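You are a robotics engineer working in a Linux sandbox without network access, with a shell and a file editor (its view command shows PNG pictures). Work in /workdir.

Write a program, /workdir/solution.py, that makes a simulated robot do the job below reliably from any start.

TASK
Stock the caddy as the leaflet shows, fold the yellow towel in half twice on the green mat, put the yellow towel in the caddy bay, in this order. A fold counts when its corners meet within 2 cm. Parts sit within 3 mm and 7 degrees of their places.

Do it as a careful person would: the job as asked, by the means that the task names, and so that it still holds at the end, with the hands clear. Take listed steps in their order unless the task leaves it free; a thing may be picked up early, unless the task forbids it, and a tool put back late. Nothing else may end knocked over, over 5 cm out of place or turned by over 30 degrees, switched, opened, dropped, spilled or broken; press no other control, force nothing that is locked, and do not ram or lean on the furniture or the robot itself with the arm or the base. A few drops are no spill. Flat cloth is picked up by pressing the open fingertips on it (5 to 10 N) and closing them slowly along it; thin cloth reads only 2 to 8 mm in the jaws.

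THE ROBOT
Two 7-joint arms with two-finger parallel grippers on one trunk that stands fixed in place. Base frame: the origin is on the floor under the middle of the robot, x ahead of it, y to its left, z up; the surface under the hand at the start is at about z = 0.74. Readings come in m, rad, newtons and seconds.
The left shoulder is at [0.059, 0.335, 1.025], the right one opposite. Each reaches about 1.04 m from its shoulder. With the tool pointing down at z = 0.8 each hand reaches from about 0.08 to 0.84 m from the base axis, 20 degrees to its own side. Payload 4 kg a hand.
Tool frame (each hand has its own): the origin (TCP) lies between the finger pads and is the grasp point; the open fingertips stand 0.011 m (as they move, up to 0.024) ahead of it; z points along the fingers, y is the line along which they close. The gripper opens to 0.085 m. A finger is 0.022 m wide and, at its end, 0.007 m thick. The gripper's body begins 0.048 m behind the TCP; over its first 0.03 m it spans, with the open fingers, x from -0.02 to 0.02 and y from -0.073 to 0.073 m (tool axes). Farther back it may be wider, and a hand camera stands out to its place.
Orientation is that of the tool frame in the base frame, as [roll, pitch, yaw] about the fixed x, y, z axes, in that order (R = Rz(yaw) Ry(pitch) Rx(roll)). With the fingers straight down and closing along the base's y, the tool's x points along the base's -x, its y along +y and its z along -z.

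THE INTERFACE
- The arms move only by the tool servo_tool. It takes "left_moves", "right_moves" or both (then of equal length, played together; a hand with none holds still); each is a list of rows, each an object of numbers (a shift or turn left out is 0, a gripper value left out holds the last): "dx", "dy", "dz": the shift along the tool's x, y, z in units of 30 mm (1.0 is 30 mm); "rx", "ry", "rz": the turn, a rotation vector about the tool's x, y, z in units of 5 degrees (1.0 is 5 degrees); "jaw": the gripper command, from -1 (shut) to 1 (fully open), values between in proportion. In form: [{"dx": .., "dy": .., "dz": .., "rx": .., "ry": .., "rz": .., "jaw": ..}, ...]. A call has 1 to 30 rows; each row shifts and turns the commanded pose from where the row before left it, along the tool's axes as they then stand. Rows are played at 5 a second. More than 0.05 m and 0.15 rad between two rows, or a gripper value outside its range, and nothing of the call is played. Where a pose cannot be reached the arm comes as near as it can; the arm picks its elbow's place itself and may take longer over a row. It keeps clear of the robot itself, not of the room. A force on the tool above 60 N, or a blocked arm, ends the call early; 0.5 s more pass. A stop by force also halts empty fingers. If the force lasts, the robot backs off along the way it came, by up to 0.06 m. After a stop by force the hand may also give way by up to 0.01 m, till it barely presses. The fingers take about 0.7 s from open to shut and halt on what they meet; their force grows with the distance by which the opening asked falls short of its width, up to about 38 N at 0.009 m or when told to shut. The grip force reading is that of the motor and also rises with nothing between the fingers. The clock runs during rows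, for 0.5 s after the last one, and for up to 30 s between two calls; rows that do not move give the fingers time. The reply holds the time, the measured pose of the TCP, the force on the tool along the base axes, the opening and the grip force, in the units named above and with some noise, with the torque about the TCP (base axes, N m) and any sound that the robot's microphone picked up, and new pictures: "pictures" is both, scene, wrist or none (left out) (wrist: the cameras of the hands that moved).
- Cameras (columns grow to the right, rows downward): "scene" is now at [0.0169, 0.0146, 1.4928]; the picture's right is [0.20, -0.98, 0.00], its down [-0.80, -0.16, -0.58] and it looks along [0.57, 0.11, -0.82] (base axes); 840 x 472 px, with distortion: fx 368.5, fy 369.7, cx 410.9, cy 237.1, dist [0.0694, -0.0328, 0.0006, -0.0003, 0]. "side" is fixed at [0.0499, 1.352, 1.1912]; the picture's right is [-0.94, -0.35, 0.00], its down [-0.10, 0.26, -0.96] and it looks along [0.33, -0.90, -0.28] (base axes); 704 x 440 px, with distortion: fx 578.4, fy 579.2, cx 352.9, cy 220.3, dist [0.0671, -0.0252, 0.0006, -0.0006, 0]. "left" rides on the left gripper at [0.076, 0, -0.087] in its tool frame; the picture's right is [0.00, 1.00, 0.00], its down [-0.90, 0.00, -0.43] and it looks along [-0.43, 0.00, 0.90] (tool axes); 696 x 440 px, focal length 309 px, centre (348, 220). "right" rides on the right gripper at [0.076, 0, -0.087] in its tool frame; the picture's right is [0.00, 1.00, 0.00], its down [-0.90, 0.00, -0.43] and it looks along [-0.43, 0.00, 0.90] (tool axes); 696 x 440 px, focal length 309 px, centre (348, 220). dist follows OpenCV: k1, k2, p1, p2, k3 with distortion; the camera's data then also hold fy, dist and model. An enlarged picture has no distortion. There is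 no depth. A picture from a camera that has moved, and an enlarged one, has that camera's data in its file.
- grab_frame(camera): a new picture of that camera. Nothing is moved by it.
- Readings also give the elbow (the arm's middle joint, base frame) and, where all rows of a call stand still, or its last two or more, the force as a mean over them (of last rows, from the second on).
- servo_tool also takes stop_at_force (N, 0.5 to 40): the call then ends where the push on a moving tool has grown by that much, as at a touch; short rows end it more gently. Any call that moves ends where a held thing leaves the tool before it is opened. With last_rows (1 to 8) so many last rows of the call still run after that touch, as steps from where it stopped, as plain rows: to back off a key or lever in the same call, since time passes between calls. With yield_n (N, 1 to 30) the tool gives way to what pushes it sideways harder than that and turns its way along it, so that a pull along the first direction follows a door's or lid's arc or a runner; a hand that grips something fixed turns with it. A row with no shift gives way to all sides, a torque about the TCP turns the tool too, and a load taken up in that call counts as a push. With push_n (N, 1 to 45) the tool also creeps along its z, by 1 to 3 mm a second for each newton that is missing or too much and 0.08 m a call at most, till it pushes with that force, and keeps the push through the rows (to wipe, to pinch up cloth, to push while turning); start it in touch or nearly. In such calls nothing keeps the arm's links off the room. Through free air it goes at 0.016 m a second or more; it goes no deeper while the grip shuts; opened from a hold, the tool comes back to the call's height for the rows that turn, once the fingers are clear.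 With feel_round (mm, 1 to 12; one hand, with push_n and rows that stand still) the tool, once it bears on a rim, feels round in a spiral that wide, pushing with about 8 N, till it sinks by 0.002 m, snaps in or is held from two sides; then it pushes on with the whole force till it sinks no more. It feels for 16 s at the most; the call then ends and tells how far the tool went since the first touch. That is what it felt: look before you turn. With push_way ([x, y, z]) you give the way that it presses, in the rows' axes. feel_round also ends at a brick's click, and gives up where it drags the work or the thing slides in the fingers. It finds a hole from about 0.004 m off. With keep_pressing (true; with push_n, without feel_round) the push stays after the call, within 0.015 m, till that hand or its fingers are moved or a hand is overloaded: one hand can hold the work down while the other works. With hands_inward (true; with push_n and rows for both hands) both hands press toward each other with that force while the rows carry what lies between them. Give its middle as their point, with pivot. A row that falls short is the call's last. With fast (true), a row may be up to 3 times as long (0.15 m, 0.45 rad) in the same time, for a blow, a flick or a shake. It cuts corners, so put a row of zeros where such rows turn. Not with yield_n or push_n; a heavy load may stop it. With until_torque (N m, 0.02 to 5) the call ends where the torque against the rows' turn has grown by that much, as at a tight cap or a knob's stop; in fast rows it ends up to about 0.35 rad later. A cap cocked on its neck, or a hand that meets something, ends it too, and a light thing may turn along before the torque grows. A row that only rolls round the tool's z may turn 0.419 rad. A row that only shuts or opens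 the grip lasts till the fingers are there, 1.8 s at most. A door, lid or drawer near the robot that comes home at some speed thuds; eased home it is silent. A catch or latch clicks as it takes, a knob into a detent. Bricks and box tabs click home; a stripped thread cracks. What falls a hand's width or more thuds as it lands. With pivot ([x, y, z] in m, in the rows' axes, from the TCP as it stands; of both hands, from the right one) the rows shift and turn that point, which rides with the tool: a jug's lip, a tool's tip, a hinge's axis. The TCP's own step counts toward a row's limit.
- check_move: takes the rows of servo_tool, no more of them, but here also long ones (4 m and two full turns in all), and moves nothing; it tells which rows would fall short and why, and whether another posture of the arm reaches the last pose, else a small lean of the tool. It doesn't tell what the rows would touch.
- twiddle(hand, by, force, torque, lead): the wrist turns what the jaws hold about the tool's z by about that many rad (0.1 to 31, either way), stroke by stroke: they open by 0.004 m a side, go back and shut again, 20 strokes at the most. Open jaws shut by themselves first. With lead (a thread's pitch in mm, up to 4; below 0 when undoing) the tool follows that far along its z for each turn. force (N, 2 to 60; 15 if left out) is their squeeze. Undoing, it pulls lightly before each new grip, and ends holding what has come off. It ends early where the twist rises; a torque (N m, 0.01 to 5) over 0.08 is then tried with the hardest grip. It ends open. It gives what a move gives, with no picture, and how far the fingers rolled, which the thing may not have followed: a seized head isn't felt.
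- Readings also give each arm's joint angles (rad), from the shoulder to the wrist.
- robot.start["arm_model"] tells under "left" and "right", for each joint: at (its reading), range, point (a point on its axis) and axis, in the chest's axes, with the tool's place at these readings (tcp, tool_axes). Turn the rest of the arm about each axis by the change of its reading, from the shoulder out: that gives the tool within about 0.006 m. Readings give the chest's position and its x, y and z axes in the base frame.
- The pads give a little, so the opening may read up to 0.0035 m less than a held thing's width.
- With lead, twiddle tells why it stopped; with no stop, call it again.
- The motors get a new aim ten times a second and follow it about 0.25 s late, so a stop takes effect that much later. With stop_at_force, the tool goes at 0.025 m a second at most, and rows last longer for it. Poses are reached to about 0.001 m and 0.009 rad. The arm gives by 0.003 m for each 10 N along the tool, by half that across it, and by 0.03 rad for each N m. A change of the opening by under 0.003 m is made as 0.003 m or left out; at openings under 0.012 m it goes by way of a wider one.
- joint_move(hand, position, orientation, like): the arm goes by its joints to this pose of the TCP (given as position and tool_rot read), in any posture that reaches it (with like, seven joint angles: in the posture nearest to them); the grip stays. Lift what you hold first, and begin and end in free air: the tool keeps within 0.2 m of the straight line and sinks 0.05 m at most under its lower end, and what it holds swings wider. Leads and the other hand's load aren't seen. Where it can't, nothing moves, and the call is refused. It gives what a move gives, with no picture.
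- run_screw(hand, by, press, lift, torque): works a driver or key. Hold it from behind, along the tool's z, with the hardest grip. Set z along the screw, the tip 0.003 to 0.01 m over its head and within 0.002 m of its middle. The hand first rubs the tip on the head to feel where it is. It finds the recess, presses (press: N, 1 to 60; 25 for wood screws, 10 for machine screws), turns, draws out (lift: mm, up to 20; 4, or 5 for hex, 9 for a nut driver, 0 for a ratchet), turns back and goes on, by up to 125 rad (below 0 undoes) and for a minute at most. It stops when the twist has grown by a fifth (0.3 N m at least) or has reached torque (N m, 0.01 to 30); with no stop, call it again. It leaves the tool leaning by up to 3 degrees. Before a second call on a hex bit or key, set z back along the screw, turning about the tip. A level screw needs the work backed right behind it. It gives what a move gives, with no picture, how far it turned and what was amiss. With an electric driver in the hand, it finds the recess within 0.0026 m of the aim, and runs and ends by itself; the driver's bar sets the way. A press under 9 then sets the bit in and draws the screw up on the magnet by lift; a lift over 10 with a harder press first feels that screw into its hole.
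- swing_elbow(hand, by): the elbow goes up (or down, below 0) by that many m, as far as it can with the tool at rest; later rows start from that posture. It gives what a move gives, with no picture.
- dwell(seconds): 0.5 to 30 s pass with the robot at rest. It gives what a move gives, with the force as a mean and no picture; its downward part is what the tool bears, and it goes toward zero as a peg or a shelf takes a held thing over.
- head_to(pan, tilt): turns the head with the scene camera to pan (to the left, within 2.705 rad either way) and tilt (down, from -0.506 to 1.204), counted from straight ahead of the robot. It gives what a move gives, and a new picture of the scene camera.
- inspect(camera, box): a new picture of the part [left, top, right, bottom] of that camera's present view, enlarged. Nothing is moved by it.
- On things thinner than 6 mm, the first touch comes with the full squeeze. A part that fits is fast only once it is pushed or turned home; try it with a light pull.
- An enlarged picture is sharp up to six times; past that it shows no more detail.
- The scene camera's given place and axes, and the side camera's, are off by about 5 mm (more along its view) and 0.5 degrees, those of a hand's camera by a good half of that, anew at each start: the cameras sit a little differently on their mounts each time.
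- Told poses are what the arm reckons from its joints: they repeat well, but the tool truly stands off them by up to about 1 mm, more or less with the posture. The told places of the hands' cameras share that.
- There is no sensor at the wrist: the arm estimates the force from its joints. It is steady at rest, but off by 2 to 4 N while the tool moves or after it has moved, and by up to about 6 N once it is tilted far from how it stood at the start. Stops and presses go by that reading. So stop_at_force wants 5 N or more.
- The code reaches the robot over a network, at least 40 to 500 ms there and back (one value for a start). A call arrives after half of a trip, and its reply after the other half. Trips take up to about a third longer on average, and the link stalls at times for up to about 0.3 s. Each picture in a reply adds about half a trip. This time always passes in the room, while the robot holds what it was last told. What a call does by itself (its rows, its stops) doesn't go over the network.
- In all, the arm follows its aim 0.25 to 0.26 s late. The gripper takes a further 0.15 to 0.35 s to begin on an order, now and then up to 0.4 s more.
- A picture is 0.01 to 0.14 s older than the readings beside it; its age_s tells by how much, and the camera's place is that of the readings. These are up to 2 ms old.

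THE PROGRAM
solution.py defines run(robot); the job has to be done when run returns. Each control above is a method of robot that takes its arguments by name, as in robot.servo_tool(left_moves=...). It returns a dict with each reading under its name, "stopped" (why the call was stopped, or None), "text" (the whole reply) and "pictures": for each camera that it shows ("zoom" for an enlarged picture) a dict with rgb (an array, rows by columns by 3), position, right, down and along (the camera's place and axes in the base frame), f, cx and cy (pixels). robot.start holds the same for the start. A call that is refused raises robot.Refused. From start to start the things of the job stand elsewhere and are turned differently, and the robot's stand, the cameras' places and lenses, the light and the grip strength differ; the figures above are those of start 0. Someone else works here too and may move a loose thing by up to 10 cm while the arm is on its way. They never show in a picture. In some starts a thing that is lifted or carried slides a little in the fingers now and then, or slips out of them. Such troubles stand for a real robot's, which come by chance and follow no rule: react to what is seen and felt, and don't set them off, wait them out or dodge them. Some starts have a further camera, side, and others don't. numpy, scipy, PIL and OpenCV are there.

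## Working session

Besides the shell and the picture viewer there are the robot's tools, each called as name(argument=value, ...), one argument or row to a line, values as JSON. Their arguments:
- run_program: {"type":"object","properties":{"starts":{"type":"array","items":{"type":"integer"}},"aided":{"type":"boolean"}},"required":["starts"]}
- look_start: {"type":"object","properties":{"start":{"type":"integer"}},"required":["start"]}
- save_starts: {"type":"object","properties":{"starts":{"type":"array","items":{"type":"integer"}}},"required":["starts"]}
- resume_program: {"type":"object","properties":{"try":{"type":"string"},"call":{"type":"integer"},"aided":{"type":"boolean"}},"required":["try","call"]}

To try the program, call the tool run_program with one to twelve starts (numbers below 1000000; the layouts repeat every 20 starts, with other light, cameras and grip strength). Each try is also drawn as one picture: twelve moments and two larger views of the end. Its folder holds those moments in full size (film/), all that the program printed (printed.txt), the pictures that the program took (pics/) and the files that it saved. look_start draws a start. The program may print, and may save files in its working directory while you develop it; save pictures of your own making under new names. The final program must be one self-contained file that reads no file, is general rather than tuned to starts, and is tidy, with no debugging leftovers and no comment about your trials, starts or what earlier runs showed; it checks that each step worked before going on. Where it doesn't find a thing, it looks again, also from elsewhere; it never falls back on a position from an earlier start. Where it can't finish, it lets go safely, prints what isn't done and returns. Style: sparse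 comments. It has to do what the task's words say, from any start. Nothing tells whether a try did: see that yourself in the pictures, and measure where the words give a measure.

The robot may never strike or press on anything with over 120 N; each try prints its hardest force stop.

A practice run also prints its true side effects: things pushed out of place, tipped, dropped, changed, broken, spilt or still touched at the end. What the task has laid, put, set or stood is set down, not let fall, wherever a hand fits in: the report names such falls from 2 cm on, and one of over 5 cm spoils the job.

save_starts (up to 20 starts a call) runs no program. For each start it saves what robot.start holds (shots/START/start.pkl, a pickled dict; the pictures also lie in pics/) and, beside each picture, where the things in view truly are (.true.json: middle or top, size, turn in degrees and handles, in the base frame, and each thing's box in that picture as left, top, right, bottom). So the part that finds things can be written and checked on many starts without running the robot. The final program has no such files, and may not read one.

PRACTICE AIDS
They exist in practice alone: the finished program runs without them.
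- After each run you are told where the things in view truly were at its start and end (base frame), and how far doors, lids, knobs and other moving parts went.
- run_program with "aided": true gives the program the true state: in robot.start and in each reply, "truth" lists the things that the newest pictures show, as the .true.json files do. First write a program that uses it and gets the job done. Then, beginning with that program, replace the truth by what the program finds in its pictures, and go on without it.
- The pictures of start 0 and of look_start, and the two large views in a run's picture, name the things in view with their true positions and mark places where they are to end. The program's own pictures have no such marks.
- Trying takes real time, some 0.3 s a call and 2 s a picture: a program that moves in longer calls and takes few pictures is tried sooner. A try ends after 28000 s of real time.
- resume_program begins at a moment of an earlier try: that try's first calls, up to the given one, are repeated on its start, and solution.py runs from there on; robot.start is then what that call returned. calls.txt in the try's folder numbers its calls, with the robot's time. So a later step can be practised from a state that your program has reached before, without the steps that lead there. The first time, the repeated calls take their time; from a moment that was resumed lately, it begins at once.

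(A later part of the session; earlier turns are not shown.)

View /workdir/tmp/m.png

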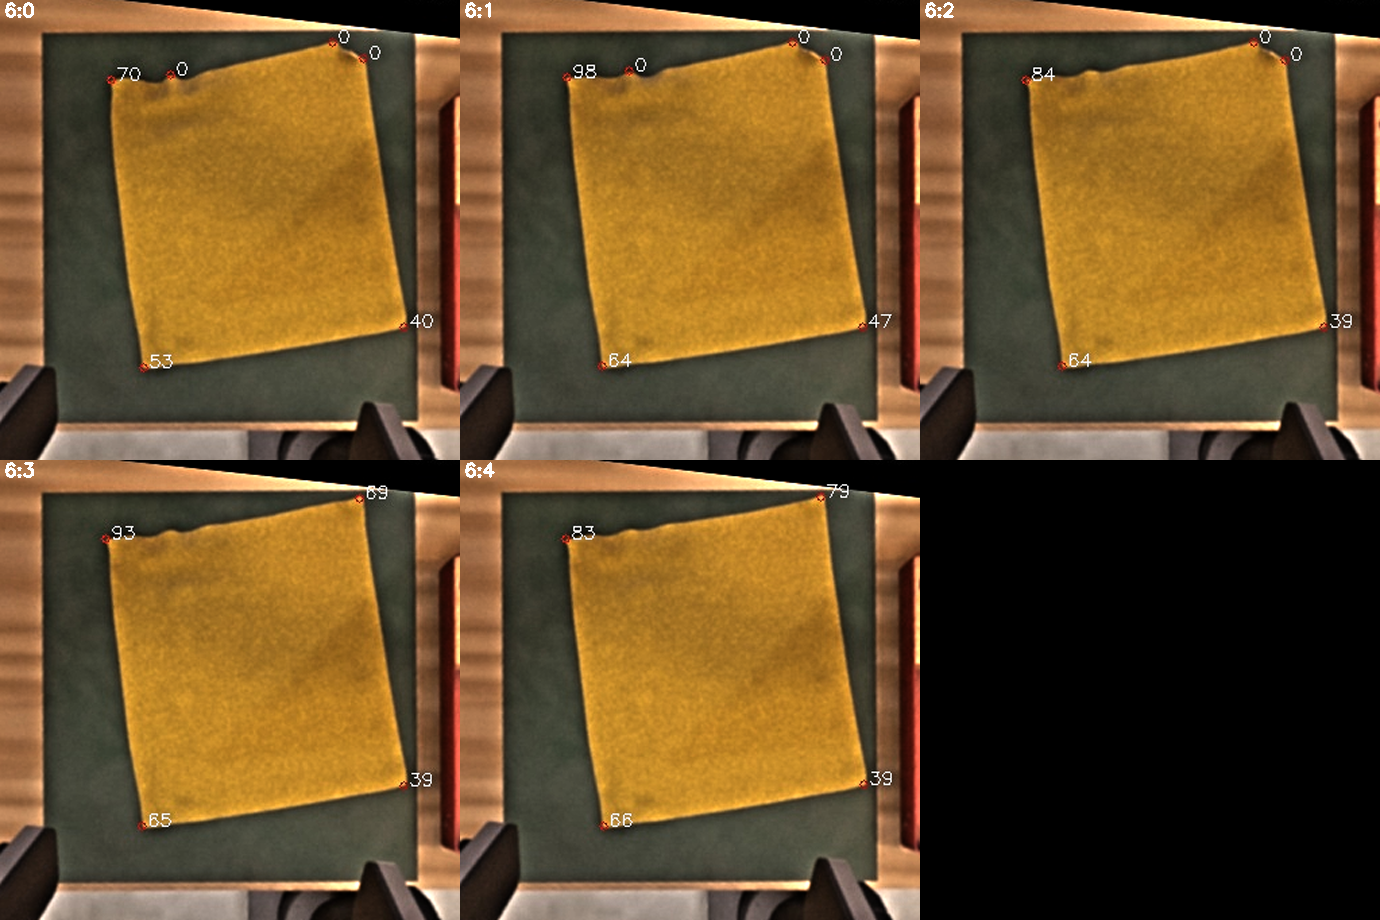

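```bash
cd /workdir && wc -l src/*.py exp/dbg.py && cat src/base.py src/towel.py
```

```text
  263 src/base.py
   98 src/caddy.py
  127 src/cloth.py
  123 src/parts.py
   54 src/see.py
  222 src/shop.py
  465 src/towel.py
  168 exp/dbg.py
 1520 total
import copy
import functools
import itertools

import cv2
import numpy as np
from scipy import ndimage
from scipy.optimize import least_squares
from scipy.spatial.transform import Rotation as Rot

HANDS = ("left", "right")
DOWN = np.diag([-1.0, 1.0, -1.0])
MAX_OPEN = 0.085
UP = np.array([0.0, 0.0, 1.0])
SHOULDER = {"left": np.array([0.059, 0.335, 1.025]), "right": np.array([0.059, -0.335, 1.025])}
ROLL_SIGN = {"left": -1, "right": 1}
UPPER_ARM, FOREARM, WRIST_TO_TCP = 0.421, 0.314, 0.31


def unit(v):
    v = np.asarray(v, float)
    return v / (np.linalg.norm(v) + 1e-12)


def norm(v):
    return float(np.linalg.norm(v))


def wrap(a):
    return (a + np.pi) % (2 * np.pi) - np.pi


def heading(a):
    return np.array([np.cos(a), np.sin(a)])


def bearing(v):
    return float(np.arctan2(v[1], v[0]))


def at(xy, z):
    return np.array([xy[0], xy[1], z], float)


def turn(axis, angle):
    return Rot.from_rotvec(unit(axis) * angle).as_matrix()


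def down(yaw, lean=(0.0, 0.0)):
    """Fingers down, leaning toward the level vector lean by its length; at yaw 0 the camera is on the robot's side."""
    return Rot.from_rotvec([lean[1], -lean[0], 0.0]).as_matrix() @ turn(UP, yaw) @ DOWN


def yaw_lean(R):
    lean = unit(R[:2, 2]) * np.arccos(np.clip(-R[2, 2], -1, 1))
    upright = Rot.from_rotvec([lean[1], -lean[0], 0.0]).as_matrix().T @ R
    return float(np.arctan2(-upright[0, 1], upright[1, 1])), lean


def outward(hand, p):
    return bearing(np.asarray(p)[:2] - SHOULDER[hand][:2])


def elbow_and_wrist(hand, p, R):
    wrist = p - WRIST_TO_TCP * R[:, 2]
    v = wrist - SHOULDER[hand]
    d = norm(v)
    slope = np.arcsin(v[2] / d) + np.arccos(np.clip((d * d + UPPER_ARM ** 2 - FOREARM ** 2) / (2 * d * UPPER_ARM), -1, 1))
    return SHOULDER[hand] + UPPER_ARM * at(unit(v[:2]) * np.cos(slope), np.sin(slope)), wrist


def in_reach(hand, p, R, margin=0.03):
    elbow, wrist = elbow_and_wrist(hand, p, R)
    return 0.27 < norm(wrist - SHOULDER[hand]) < UPPER_ARM + FOREARM - margin and unit(wrist - elbow) @ R[:, 2] > np.cos(1.9)


def arm_balls(hand, p, R):
    elbow, wrist = elbow_and_wrist(hand, p, R)
    return np.c_[np.r_[np.linspace(SHOULDER[hand], elbow, 6), np.linspace(elbow, wrist, 5)], np.linspace(0.1, 0.06, 11)]


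def reaching(hand, p, yaw, lean=(0.0, 0.0)):
    """This orientation, leaning outward or inward by as much as it takes to reach p."""
    for extra in sorted(np.arange(-1.2, 1.2, 0.04), key=abs):
        R = down(yaw, np.asarray(lean) + extra * heading(outward(hand, p)))
        if in_reach(hand, np.asarray(p, float), R):
            return R
    return down(yaw, lean)


def tip(w):
    """How far the fingertips stand ahead of the TCP at this opening."""
    return 0.011 + 0.055 * (np.sqrt(1 - ((w / 2 - 0.005) / 0.057) ** 2) - 0.753)


def hand_balls(p, R, w):
    """Fingers, gripper, cameras and wrist as rows of centre and radius; the fingers come first."""
    balls = [(0, s * (w / 2 + 0.004), z, 0.012) for z in (0.005, -0.012) for s in (-1, 1)]
    for s in (-1, 1):
        balls += [(0, s * (w / 2 + 0.008), -0.03, 0.017), (0, s * (w / 4 + 0.034), -0.06, 0.02), (0.055, s * 0.028, -0.152, 0.025)]
    balls += [(0, 0, -0.09, 0.04), (0, 0, -0.13, 0.042), (0, 0, -0.18, 0.042), (0, 0, -0.24, 0.055), (0, 0, -0.31, 0.07)]
    balls = np.array(balls + [(0.076, 0, -0.1, 0.02)])
    return np.c_[p + balls[:, :3] @ R.T, balls[:, 3]]


def gap_to_posts(balls, posts):
    """The least distance to upright cylinders given as rows of x, y, radius, top."""
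    if not len(posts):
        return 1.0
    posts = np.asarray(posts, float)
    aside = np.linalg.norm(balls[:, None, :2] - posts[:, :2], axis=-1) - posts[:, 2]
    above = balls[:, None, 2] - posts[:, 3]
    return float((np.hypot(np.maximum(aside, 0), np.maximum(above, 0)) - balls[:, None, 3]).min())


def gap_between(a, b):
    return float((np.linalg.norm(a[:, None, :3] - b[:, :3], axis=-1) - a[:, None, 3] - b[:, 3]).min())


def roll(hand, p, yaw):
    """The last joint's turn from its natural place; its stops lie near half a turn either way."""
    return wrap(yaw - outward(hand, p) - np.pi)


def unwound(hand, p, R):
    """A pose as position, yaw and lean, with the yaw counted so that the last joint never has to pass its stop."""
    yaw, lean = yaw_lean(R)
    return np.r_[p, outward(hand, p) + (yaw - outward(hand, p)) % (2 * np.pi), lean]


def eye_pose(hand, target, yaw, distance, ahead=0.03):
    """A pose within reach from which the hand's camera has the target in view."""
    for lean in sorted(np.arange(-0.8, 1.2, 0.04), key=abs):
        R = down(yaw, lean * heading(outward(hand, target)))
        p = target - R @ [ahead, 0, distance]
        if in_reach(hand, p, R):
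            break
    return p, R


class View:
    """A picture with its camera."""

    def __init__(self, pic):
        self.rgb = np.ascontiguousarray(pic["rgb"])
        self.pos = np.array(pic["position"], float)
        u, _, vt = np.linalg.svd(np.array([pic["right"], pic["down"], pic["along"]], float).T)
        self.R = u @ vt
        self.K = np.array([[pic["f"], 0, pic["cx"]], [0, pic.get("fy", pic["f"]), pic["cy"]], [0, 0, 1]], float)
        self.dist = np.array(pic.get("dist", np.zeros(5)), float)

    def corrected(self, error):
        view = copy.copy(self)
        view.pos, view.R = self.pos + self.R @ error[:3], self.R @ Rot.from_rotvec(error[3:]).as_matrix()
        return view

    def project(self, points):
        c = (np.asarray(points, float) - self.pos) @ self.R
        z = np.maximum(c[..., 2], 1e-3)
        x, y = c[..., 0] / z, c[..., 1] / z
        if self.dist.any():
            k1, k2, p1, p2, k3 = self.dist
            r2 = x * x + y * y
            q = np.minimum(r2, 2.5)
            s = 1 + q * (k1 + q * (k2 + q * k3))
            x, y = x * s + 2 * p1 * x * y + p2 * (r2 + 2 * x * x), y * s + p1 * (r2 + 2 * y * y) + 2 * p2 * x * y
        return np.stack([self.K[0, 0] * x + self.K[0, 2], self.K[1, 1] * y + self.K[1, 2]], -1)

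    def rays(self, pixels):
        px = np.asarray(pixels, float)
        n = cv2.undistortPoints(px.reshape(-1, 1, 2), self.K, self.dist).reshape(-1, 2)
        d = np.c_[n, np.ones(len(n))] @ self.R.T
        return (d / np.linalg.norm(d, axis=1, keepdims=True)).reshape(px.shape[:-1] + (3,))

    def on_level(self, pixels, z):
        d = self.rays(pixels)
        return self.pos + d * ((z - self.pos[2]) / d[..., 2:3])

    def sample(self, points, image=None):
        px = self.project(points).astype(np.float32)
        return cv2.remap(self.rgb if image is None else image, px[..., 0], px[..., 1], cv2.INTER_LINEAR)


class Body:
    """The robot with its last readings."""

    def __init__(self, robot):
        self.robot = robot
        self.state = {}
        self.note(robot.start)
        self.jaw = {h: 2 * min(self.width(h), MAX_OPEN) / MAX_OPEN - 1 for h in HANDS}

    def note(self, reply):
        self.state.update(reply)
        return reply

    def pos(self, hand):
        return np.array(self.state[hand + "_position"], float)

    def rot(self, hand):
        return Rot.from_euler("xyz", self.state[hand + "_tool_rot"]).as_matrix()

    def width(self, hand):
        return self.state[hand + "_gripper_width"]

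    def force(self, hand):
        return np.array(self.state[hand + "_force"], float)

    def joints(self, hand):
        return np.array(self.state[hand + "_joint angles"], float)

    def leaning(self, hand, p):
        """The pose at p with the hand turned as it is, as far as that is in reach."""
        return p, reaching(hand, p, *yaw_lean(self.rot(hand)))

    def rows(self, paths, speed=0.2, spin=0.7):
        """Rows through each hand's waypoints (position, orientation, opening); None keeps a value."""
        now = {}
        for h in paths:
            yaw, lean = yaw_lean(self.rot(h))
            by_joint = np.pi + ROLL_SIGN[h] * self.joints(h)[6] + outward(h, self.pos(h))
            now[h] = np.r_[self.pos(h), by_joint + wrap(yaw - by_joint), lean, self.jaw[h]]
        out = {h: [] for h in paths}
        for points in zip(*paths.values()):
            goal, n = {}, 1.0
            for h, point in zip(paths, points):
                p, R, w = (tuple(point) + (None, None))[:3]
                g = goal[h] = now[h].copy()
                if p is not None:
                    g[:3] = p
                if R is not None:
                    g[:6] = unwound(h, g[:3], R)
                if w is not None:
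                    g[6] = np.clip(2 * w / MAX_OPEN - 1, -1, 1)
                d = g - now[h]
                n = max(n, 5 * norm(d[:3]) / speed, 5 * (abs(d[3]) + norm(d[4:6])) / spin)
            for h in paths:
                line = np.linspace(now[h], goal[h], int(np.ceil(n - 1e-6)) + 1)
                for a, b in zip(line, line[1:]):
                    Ra, Rb = down(a[3], a[4:6]), down(b[3], b[4:6])
                    step = np.r_[Ra.T @ (b - a)[:3] / 0.03, Rot.from_matrix(Ra.T @ Rb).as_rotvec(degrees=True) / 5, b[6]]
                    out[h].append(dict(zip(("dx", "dy", "dz", "rx", "ry", "rz", "jaw"), map(float, step))))
            now = goal
        return out

    def play(self, rows, pictures=None, **options):
        n = len(next(iter(rows.values())))
        for i in range(0, n, 30):
            call = {h + "_moves": r[i:i + 30] for h, r in rows.items()}
            if pictures and i + 30 >= n:
                call["pictures"] = pictures
            reply = self.note(self.robot.servo_tool(**call, **options))
            for h, r in rows.items():
                self.jaw[h] = r[i:i + 30][-1]["jaw"]
            if reply["stopped"]:
                break
        return reply

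    def go(self, paths, speed=0.2, spin=0.7, **options):
        return self.play(self.rows(paths, speed, spin), **options)

    def move(self, hand, p=None, R=None, w=None, **options):
        return self.go({hand: [(p, R, w)]}, **options)


X, Y = np.eye(2)
SHUT_TIP = 0.024
SKEW = 0.25
BITE = 0.042
ROLL = 0.011
LEANS = sorted((l for l in np.mgrid[-1.12:1.13:0.07, -1.12:1.13:0.07].reshape(2, -1).T if norm(l) < 1.13), key=norm)
SIDE_LEANS = np.array([0, 0.05, -0.05, 0.1, -0.1, 0.15, -0.15, 0.2, -0.2, 0.3, -0.3, 0.45, -0.45, 0.6, -0.6, 0.8, -0.8])


class Lost(Exception):
    """The towel left a hand, or the hands could not follow."""


class Grip:
    """A pinch with one fingertip set down at xy and the other w farther along closing.

    Level fingertips on the cloth take the top layer alone. Tilted, the first one ploughs in from outside an edge and takes every layer.
    """

    def __init__(self, xy, closing, w, tilt=0.0):
        self.xy, self.closing, self.w, self.tilt = xy, closing, w, tilt

    def pose(self):
        R = down(self.yaw, self.tilt * self.closing + self.side * heading(self.yaw))
        across = R[:, 1] * np.sign(R[:2, 1] @ self.closing)
        return at(self.xy, MAT + 0.0065 * self.tilt + 0.011 * abs(np.sin(self.side))) + self.w / 2 * across - tip(self.w) * R[:, 2], R

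    def heeled(self, w, height, dip=0.004):
        """The pose at opening w with the second fingertip at this height, and the first one lower by up to dip."""
        R = down(self.yaw, dip / ((self.w if dip > 0 else w) + 0.007) * self.closing + self.side * heading(self.yaw))
        across = R[:, 1] * np.sign(R[:2, 1] @ self.closing)
        return at(self.xy + self.w * self.closing, MAT + height + 0.011 * abs(np.sin(self.side))) - w / 2 * across - tip(w) * R[:, 2], R

    def ways(self, hand, posts, swing=0.0, cost=0.0, side_cost=1.0):
        """Copies for each yaw and side lean in which the hand can pinch so and then turn by swing."""
        found = []
        for yaw in bearing(self.closing) + np.array([1, -1]) * np.pi / 2:
            r = roll(hand, self.xy, yaw)
            if abs(r) > 2.7 or abs(r + swing) > 2.7 - 0.3 * min(abs(swing), 1):
                continue
            for side in SIDE_LEANS:
                way = copy.copy(self)
                way.yaw, way.side, way.cost = yaw, side, cost + side_cost * abs(side) + 0.02 * abs(r) + max(0, abs(r) - 2.4)
                p, R = way.pose()
                if in_reach(hand, p, R, 0.02) and in_reach(hand, p + 0.07 * UP, R, 0.02) and gap_to_posts(hand_balls(p, R, self.w), posts) > 0.005:
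                    way.balls = np.r_[hand_balls(p, R, self.w), arm_balls(hand, p, R)]
                    found.append(way)
        return found


def best_pair(lefts, rights):
    """The cheapest grips that keep the two arms apart, and their cost."""
    for f, g in sorted(itertools.product(lefts, rights), key=lambda t: t[0].cost + t[1].cost)[:2000]:
        if gap_between(f.balls, g.balls) > 0.025:
            return {"left": f, "right": g}, f.cost + g.cost
    return None, np.inf


def foot(cloth, grip, tip_xy):
    """Where the first fingertip goes for a grip at this tip of the outline."""
    if grip.tilt:
        return cloth.edge_before(tip_xy + 0.014 * grip.inward, grip.closing) - 0.005 * grip.closing
    return cloth.foothold(tip_xy, grip.closing, grip.w) - grip.w / 2 * grip.closing


def tip_grips(cloth, i, closing, slack, on_top, hand, posts, swing=0.0):
    """Ways to pinch point i of the outline, closing up to slack off this direction."""
    found = []
    for off in np.radians(np.arange(-90, 91, 15)):
        grip = Grip(None, heading(bearing(closing) + off), BITE, 0.0 if on_top else 0.06)
        if abs(off) < slack and grip.closing @ cloth.inward(i) > 0.3:
            grip.tip, grip.inward = cloth.rim[i], cloth.inward(i)
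            grip.xy = foot(cloth, grip, grip.tip)
            found += grip.ways(hand, posts, swing, 0.5 * abs(off), 0.4 if on_top else 1.0)
    return found


def posture(hand, xy, height, yaw, posts, lean=(0.0, 0.0)):
    """The pose with the shut fingertips here, leaning by as little as reach and the things on the table ask."""
    for extra in LEANS + LEANS[:1]:
        R = down(yaw, extra + lean)
        p = at(xy, MAT + height + 0.011 * np.sin(norm(extra))) - SHUT_TIP * R[:, 2]
        if in_reach(hand, p, R) and gap_to_posts(hand_balls(p, R, 0.02)[4:], posts) > 0.012:
            break
    return p, R


class Bar:
    """Both hands with the towel between them, as the ends of a level bar that points from the right hand to the left."""

    def __init__(self, job):
        self.job, self.posts = job, job.posts()
        self.measure()
        self.yaws = {h: yaw_lean(job.rot(h))[0] - self.angle for h in HANDS}

    def measure(self):
        left, right = (self.job.fingertips(h)[:2] for h in HANDS)
        self.middle, self.length, self.angle = (left + right) / 2, norm(left - right), bearing(left - right)

    def poses(self, xy, height, angle, length):
        for apart in np.arange(0, 0.6, 0.05):
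            poses = {h: posture(h, xy + s * length / 2 * heading(angle), height, self.yaws[h] + angle, self.posts, -s * apart * heading(angle))
< truncated lines 378-485 >
...        self.rise(ways)

    def shake_out(self, cloth, on_top):
        """Hangs the towel from one outlying point and draws it down across the mat, which leaves a corner at its tail."""
        tips = sorted(cloth.tips(), key=lambda t: -0.05 * t[1] - norm(cloth.rim[t[0]] - cloth.centre) - self.dice.normal(0, 0.01))
        posts = self.posts()
        for i, _ in tips:
            grips = tip_grips(cloth, i, cloth.inward(i), 1.2, on_top, "left", posts)
            if grips:
                break
        else:
            raise Unfinished("the towel is out of reach")
        grip = min(grips, key=lambda g: g.cost)
        drawing("it%02d" % self.round, self.view, cloth, [grip.tip])
        self.pinch_tips({"left": grip})
        way, start = unit((0.6, 0.8)), self.mat - 0.15
        stops = ((start, 0.46), (start, 0.42), (start + 0.36 * way, 0.07), (start + 0.42 * way, 0.01))
        path = [posture("left", xy, height, bearing(way) + np.pi / 2, posts) for xy, height in stops]
        self.go({"left": [posture("left", self.fingertips("left"), height, grip.yaw, posts) for height in (0.15, 0.36)] + path[:1]})
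        self.go({"left": path[1:]}, speed=0.12)
        self.let_go({"left": way}, 0.03, 0.02)

    def choose_pair(self, cloth):
        """Grips at two points that likely lie on one edge of the towel, and whether these are its corners."""
        posts, like = self.posts(), dict(cloth.tips())
        pairs = [(i, j) for i in like for j in like if i != j]
        for i in [i for i in like if like[i] > 0.2]:
            after, before = cloth.legs(i)
            pairs += [(i, after), (before, i)]
        options = []
        for i, j in pairs:
            d, stray, q = norm(cloth.rim[i] - cloth.rim[j]), cloth.stray(i, j), [like.get(k, 0.0) for k in (i, j)]
            stale = sum(norm(cloth.rim[k] - xy) < 0.07 for k in (i, j) for xy in self.let_go_at)
            if d > 0.11 and (j - i) % len(cloth.rim) < len(cloth.rim) / 2:
                score = 0.12 * sum(np.sqrt(q)) + 0.5 * min(d, 0.62 - d) - (2 - 1.5 * np.sqrt(min(q))) * stray - 0.06 * stale
                options.append((score + self.dice.normal(0, 0.002 * self.round), i, j, cloth.area > 0.7 * AREA and 0.275 < d < 0.335 and stray < 0.015))
        best = (0.1, None, False)
        for score, i, j, clean in sorted(options)[::-1]:
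            if score < best[0]:
                break
            for ends in ((i, j), (j, i)):
                swing = wrap(np.pi / 2 - bearing(cloth.rim[ends[0]] - cloth.rim[ends[1]]))
                if abs(swing) < 2.0:
                    layered = [cloth.area < 0.6 * AREA and like.get(k, 0) > 0.2 and min(norm(cloth.rim[e] - cloth.rim[k]) for e in cloth.legs(k)) > 0.12 for k in ends]
                    grips, cost = best_pair(*(tip_grips(cloth, k, left_of(cloth.rim[j] - cloth.rim[i]), 1.6, top, h, posts, swing) for h, k, top in zip(HANDS, ends, layered)))
                    if score - 0.04 * cost - 0.005 * abs(swing) > best[0]:
                        best = score - 0.04 * cost - 0.005 * abs(swing), grips, clean
        log("   best %.3f" % best[0], best[2])
        return best[1:]

    def lay_out(self, bar, way=X, length=None):
        """Lays whatever hangs from the hands down along way."""
        start = np.array([max(self.mat[0] - 0.23, 0.28) + 0.345 * (way[0] < 0), self.mat[1] - 0.015])
        bar.go((bar.middle, 0.36), length=length, strict=False)
        bar.go((start, 0.36), angle=np.pi / 2, strict=False)
        bar.go((start, 0.32), (start + 0.26 * way, 0.07), (start + 0.32 * way, 0.02), (start + 0.335 * way, 0.006), strict=False)
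        self.let_go({h: way for h in HANDS}, 0.016, 0.03)

    def spread(self, grips, way, taut):
        self.pinch_tips(grips)
        bar = Bar(self)
        bar.go((bar.middle, 0.16), (bar.middle, 0.36), length=bar.length - 0.004, speed=0.15)
        if not taut:
            bar.go((np.array([max(self.mat[0] - 0.19, 0.3), self.mat[1]]), 0.37), angle=np.pi / 2, speed=0.15)
            bar.go((bar.middle, 0.37), length=0.44, stop_at_force=5)
            log("   taut", mm(bar.length))
        self.lay_out(bar, way, bar.length - 0.006 * (not taut))

    def iron(self, grips, lift=0.0006, force=8):
        """One fingertip holds the cloth while the other strokes outward over the rim, which turns over whatever is folded in there."""
        starts = {h: [g.heeled(0.012, z, -lift) for z in (0.05, 0.004)] for h, g in grips.items()}
        self.go({h: [self.leaning(h, at(self.pos(h), max(self.pos(h)[2], high[0][2]))), (*high, 0.012)] for h, (high, low) in starts.items()})
        self.go({h: [low] for h, (high, low) in starts.items()}, speed=0.08)
        paths = {h: [(*g.heeled(w, 0.004, -lift), w) for w in np.r_[[0.012] * 3, np.linspace(0.012, g.w, 9)]] + [(None,)] * 2 for h, g in grips.items()}
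        self.go(paths, push_n=force)
        log("   ironed", [(round(1000 * (self.pos(h)[2] - tip(g.w) - MAT), 1), round(self.force(h)[2], 1), g.side) for h, g in grips.items()])
        self.go({h: [(self.pos(h) + 0.04 * UP,)] for h in grips}, speed=0.1)

    def recover(self):
        """Puts down whatever the hands still hold and lifts them clear."""
        if any(map(self.holds_cloth, HANDS)):
            held = [h for h in HANDS if self.jaw[h] < -0.99]
            if len(held) == 2:
                return self.lay_out(Bar(self))
        self.rise([h for h in HANDS if self.pos(h)[2] < 0.95] or HANDS)


class Folder(Spreader):
    """Folds the flat towel by lifting it along the fold line and laying the hanging halves down on each other."""

    def line_grips(self, quad, swing_to, insets):
        """Top grips at both ends of the line that halves the quad from side to side, closing across that line."""
        a, b, c, d = max((np.roll(quad, k, 0) for k in range(4)), key=lambda q: unit(q[0] + q[1] - q[2] - q[3])[1])
        ends = (a + b) / 2, (c + d) / 2
        swing, closing = wrap(swing_to - bearing(ends[0] - ends[1])), -left_of(unit(ends[0] - ends[1]))
        ways = [Grip(xy + inset * unit(quad.mean(0) - xy) - 0.022 * closing, closing, 0.044).ways(h, self.posts(), swing, side_cost=10.0 if h == "left" else 1.0)
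                for h, xy, inset in zip(HANDS, ends, insets)]
        return best_pair(*ways)[0]

    def centre_grip(self, hand, grip, inset, length=0.0):
        """Moves a hovering grip to the middle of its edge; what the edge lacks of length is rucked up at its far end."""
        inward = left_of(grip.closing) * (-1 if hand == "left" else 1)
        xy = grip.xy + grip.w / 2 * grip.closing
        cloth = self.close_look(hand, xy, 0.2)
        if not cloth.found:
            raise Lost
        edge = xy - inward * cloth.reach(xy, -inward, np.outer(np.linspace(-0.025, 0.025, 6), grip.closing))
        ahead, behind = (cloth.reach(edge, s * grip.closing, np.outer(np.linspace(0.012, 0.05, 8), inward)) for s in (1, -1))
        middle = edge + inset * inward + (ahead - behind + max(length - ahead - behind, 0) * grip.closing[0]) / 2 * grip.closing
        log("   centre", hand, "moved", mm([(middle - xy) @ grip.closing, (middle - xy) @ inward]), "edge", mm(ahead + behind))
        if abs((middle - xy) @ grip.closing) > 0.025 or norm(middle - xy) > 0.045:
            raise Lost
        grip.xy = middle - grip.w / 2 * grip.closing

    def drag(self, shifts):
        """Sets the hovering fingertips down on the top layer and draws it along."""
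        rows = {}
        for h, shift in shifts.items():
            still = {"jaw": self.jaw[h]}
            rows[h] = [still] * 4 + [dict(still, **dict(zip(("dx", "dy", "dz"), self.rot(h).T @ at(shift, 0) / 4 / 0.03)))] * 4
        self.play(rows, push_n=4)
        log("   dragged", [(round(1000 * (self.fingertips(h)[2] - MAT), 1), round(self.force(h)[2], 1)) for h in shifts])
        self.go({h: [(self.pos(h) + 0.03 * UP,)] for h in shifts}, speed=0.1)

    def first_fold(self, grips):
        self.hover(grips)
        length = max(SIDES, key=lambda side: abs(side - norm(grips["left"].xy - grips["right"].xy) - 0.042))
        for h in HANDS:
            self.centre_grip(h, grips[h], 0.021, length)
        aims(self, grips)
        self.pinch(grips)
        bar, way, drop = Bar(self), -left_of(heading(SKEW)), length / 2 - 0.017
        end = np.array([np.clip(0.56, self.mat[0] - 0.02, self.mat[0] + 0.04), self.mat[1] - 0.12])
        bar.go((bar.middle, drop + 0.03), speed=0.1)
        bar.go((end - (drop + 0.04) * way, drop + 0.03), angle=SKEW, speed=0.1)
        hanging(self)
        bar.lay(end, way, drop, 0.04, 0.008)
        spots = {h: (self.pos(h) - at(0.025 * way, 0), self.rot(h)) for h in HANDS}
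        self.let_go({h: way for h in HANDS}, 0.016, 0.025, False)
        gaps(self, "fold1", way, heading(SKEW), True)
        self.go({h: [(p + 0.04 * UP, R), (p,)] for h, (p, R) in spots.items()}, speed=0.1)
        self.drag({h: ROLL * way for h in HANDS})
        self.rise(HANDS)
        gaps(self, "rolled", way, heading(SKEW), True)

    def second_fold(self, grips, length):
        self.hover(grips)
        self.centre_grip("left", grips["left"], -0.005)
        zoom(self, "left", "zb%02d" % self.round)
        self.centre_grip("right", grips["right"], 0.011)
        aims(self, grips)
        self.gather(grips)
        p, inward = self.pos("left"), at(-0.025 * left_of(grips["left"].closing), 0)
        self.go({"left": [(p + 0.005 * UP,), (p + 0.03 * UP, None, 0.034), (p + inward + 0.03 * UP,)]}, speed=0.08)
        zoom(self, "left", "zg%02d" % self.round)
        self.move("left", p + inward + 0.004 * UP, speed=0.06)
        self.nip(grips, 0.0026)
        bar, drop = Bar(self), length / 2 - 0.017
        end = np.array([max(self.mat[0] - 0.16, 0.4), self.mat[1] - 0.06])
        bar.go((bar.middle, drop + 0.03), speed=0.1)
        bar.go((end + (drop + 0.04) * X, drop + 0.03), angle=np.pi / 2, speed=0.1)
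        hanging(self)
        bar.lay(end, -X, drop, 0.04, 0.011)
        self.let_go({h: -X for h in HANDS}, 0.02, 0.0)
        gaps(self, "fold2", -X, Y, True)

    def clamp(self, grips):
        """The inner fingertip holds the layers down while the outer one ploughs in under their edge."""
        self.go({h: [g.heeled(g.w, z) for z in (0.035, 0.01)] for h, g in grips.items()}, speed=0.1)
        paths = {}
        for h, g in grips.items():
            widths = np.linspace(g.w, 0.005, 8)
            poses = [(p + at(drift * g.closing, 0), R) for w, drift in zip(widths, np.linspace(0, 0.004, 8)) for p, R in [g.heeled(w, 0.01)]]
            paths[h] = [(*poses[0], g.w)] * 5 + [(*pose, w) for pose, w in zip(poses, [*widths[1:-1], 0.0, 0.0])] + [(None,)] * 3
        self.go(paths, push_n=10)
        self.go({h: [(self.pos(h) + 0.02 * UP,)] for h in grips}, speed=0.04)
        self.check_hold(grips)

    def take_square(self, cloth):
        """Grips the folded towel near both ends of its closed edge, which faces the robot; gives the length that will hang down."""
        quad, lanes = cloth.quad(), np.linspace(-0.01, 0.01, 3)
        k = np.argmin((quad + np.roll(quad, -1, 0))[:, 0])
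        along = unit(quad[k] - quad[(k + 1) % 4])
        inward = -left_of(along)
        near, far = (cloth.reach(cloth.centre, s * inward, np.outer(lanes, along)) for s in (-1, 1))
        front = cloth.centre - (near - 0.025) * inward

        def toe(cloth, hand):
            side, inset = (along, 0.019) if hand == "left" else (-along, 0.015)
            xy = front + side * (cloth.reach(front, side, np.outer(lanes, inward)) - inset)
            return xy - inward * (cloth.reach(xy, -inward, np.outer(0.7 * lanes, along)) + 0.007)

        grips, _ = best_pair(*(Grip(toe(cloth, h), inward, w, 0.15).ways(h, self.posts()) for h, w in zip(HANDS, (0.041, 0.035))))
        if not grips:
            raise Lost
        self.hover(grips)
        for h, grip in grips.items():
            close = Cloth(self.look(h), self.mat, Plan(cloth.centre, 0.14, 0.001, MAT + 0.005))
            if not close.found or norm(toe(close, h) - grip.xy) > 0.02:
                raise Lost
            log("   toe moved", mm([(toe(close, h) - grip.xy) @ inward, (toe(close, h) - grip.xy) @ along]))
            grip.xy = toe(close, h)
        self.clamp(grips)
        return near + far - 0.035

    def carry(self, cloth):
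        drop = self.take_square(cloth)
        bar, way, high = Bar(self), -heading(self.caddy[2]), drop + 0.07
        end = placed(self.caddy, BAY + (-0.053, 0.0))
        drag = 0.012
        bar.go((bar.middle + 0.03 * X, 0.08), (bar.middle + 0.09 * X, drop + 0.02), (bar.middle + 0.09 * X, high), speed=0.1)
        middle = end - 0.07 * way
        bar.go((np.array([middle[0], bar.middle[1]]), high), (middle, high), (end - (drop + drag) * way, high), angle=self.caddy[2] + np.pi / 2, speed=0.1)
        hanging(self)
        bar.lay(end, way, drop + 0.002, drag, 0.014)
        self.let_go({h: way for h in HANDS}, 0.02, 0.0)
        gaps(self, "bay", -X, Y, True)

    def fold(self):
        self.dice, self.let_go_at = np.random.default_rng(0), []
        folds = smoothed = 0
        for self.round in range(ROUNDS):
            cloth = self.survey_towel()
            if not cloth.found:
                raise Unfinished("the towel was not found")
            quad, (short, stray), share = cloth.quad(), cloth.flaws(), cloth.area / AREA
            log("===", self.round, self.state["clock"], "folds", folds, "area %.2f" % share, "box", mm(cloth.box()), "short", mm(np.minimum(short, 1)), "stray", mm(stray), towel(self)["lies_open"], mm(towel(self)["own_corners"]))
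            drawing("it%02d" % self.round, self.view, cloth)
            try:
                if folds == 2 and share < 0.34:
                    corner_zoom(self, cloth)
                    return self.carry(cloth)
                if folds and 0.45 < share < 0.6 and stray < 0.018:
                    grips = self.line_grips(quad, np.pi / 2, (0.02, 0.011))
                    if grips:
                        self.second_fold(grips, cloth.box()[1])
                        folds = 2
                        continue
                if share > 0.94 and short.max() < 0.017 and stray < 0.015:
                    grips = self.line_grips(quad, SKEW, (0.021, 0.021))
                    if grips:
                        self.first_fold(grips)
                        folds = 1
                        continue
                done, folds = folds, 0
                grips, taut = self.choose_pair(cloth) if self.let_go_at else (None, False)
                if grips:
                    drawing("it%02d" % self.round, self.view, cloth, [g.tip for g in grips.values()])
                    self.spread(grips, taut)
                else:
                    self.shake_out(cloth, done > 0 or self.round and self.dice.random() < 0.4)
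            except Lost:
                self.recover()
        raise Unfinished("the towel is not folded")
```

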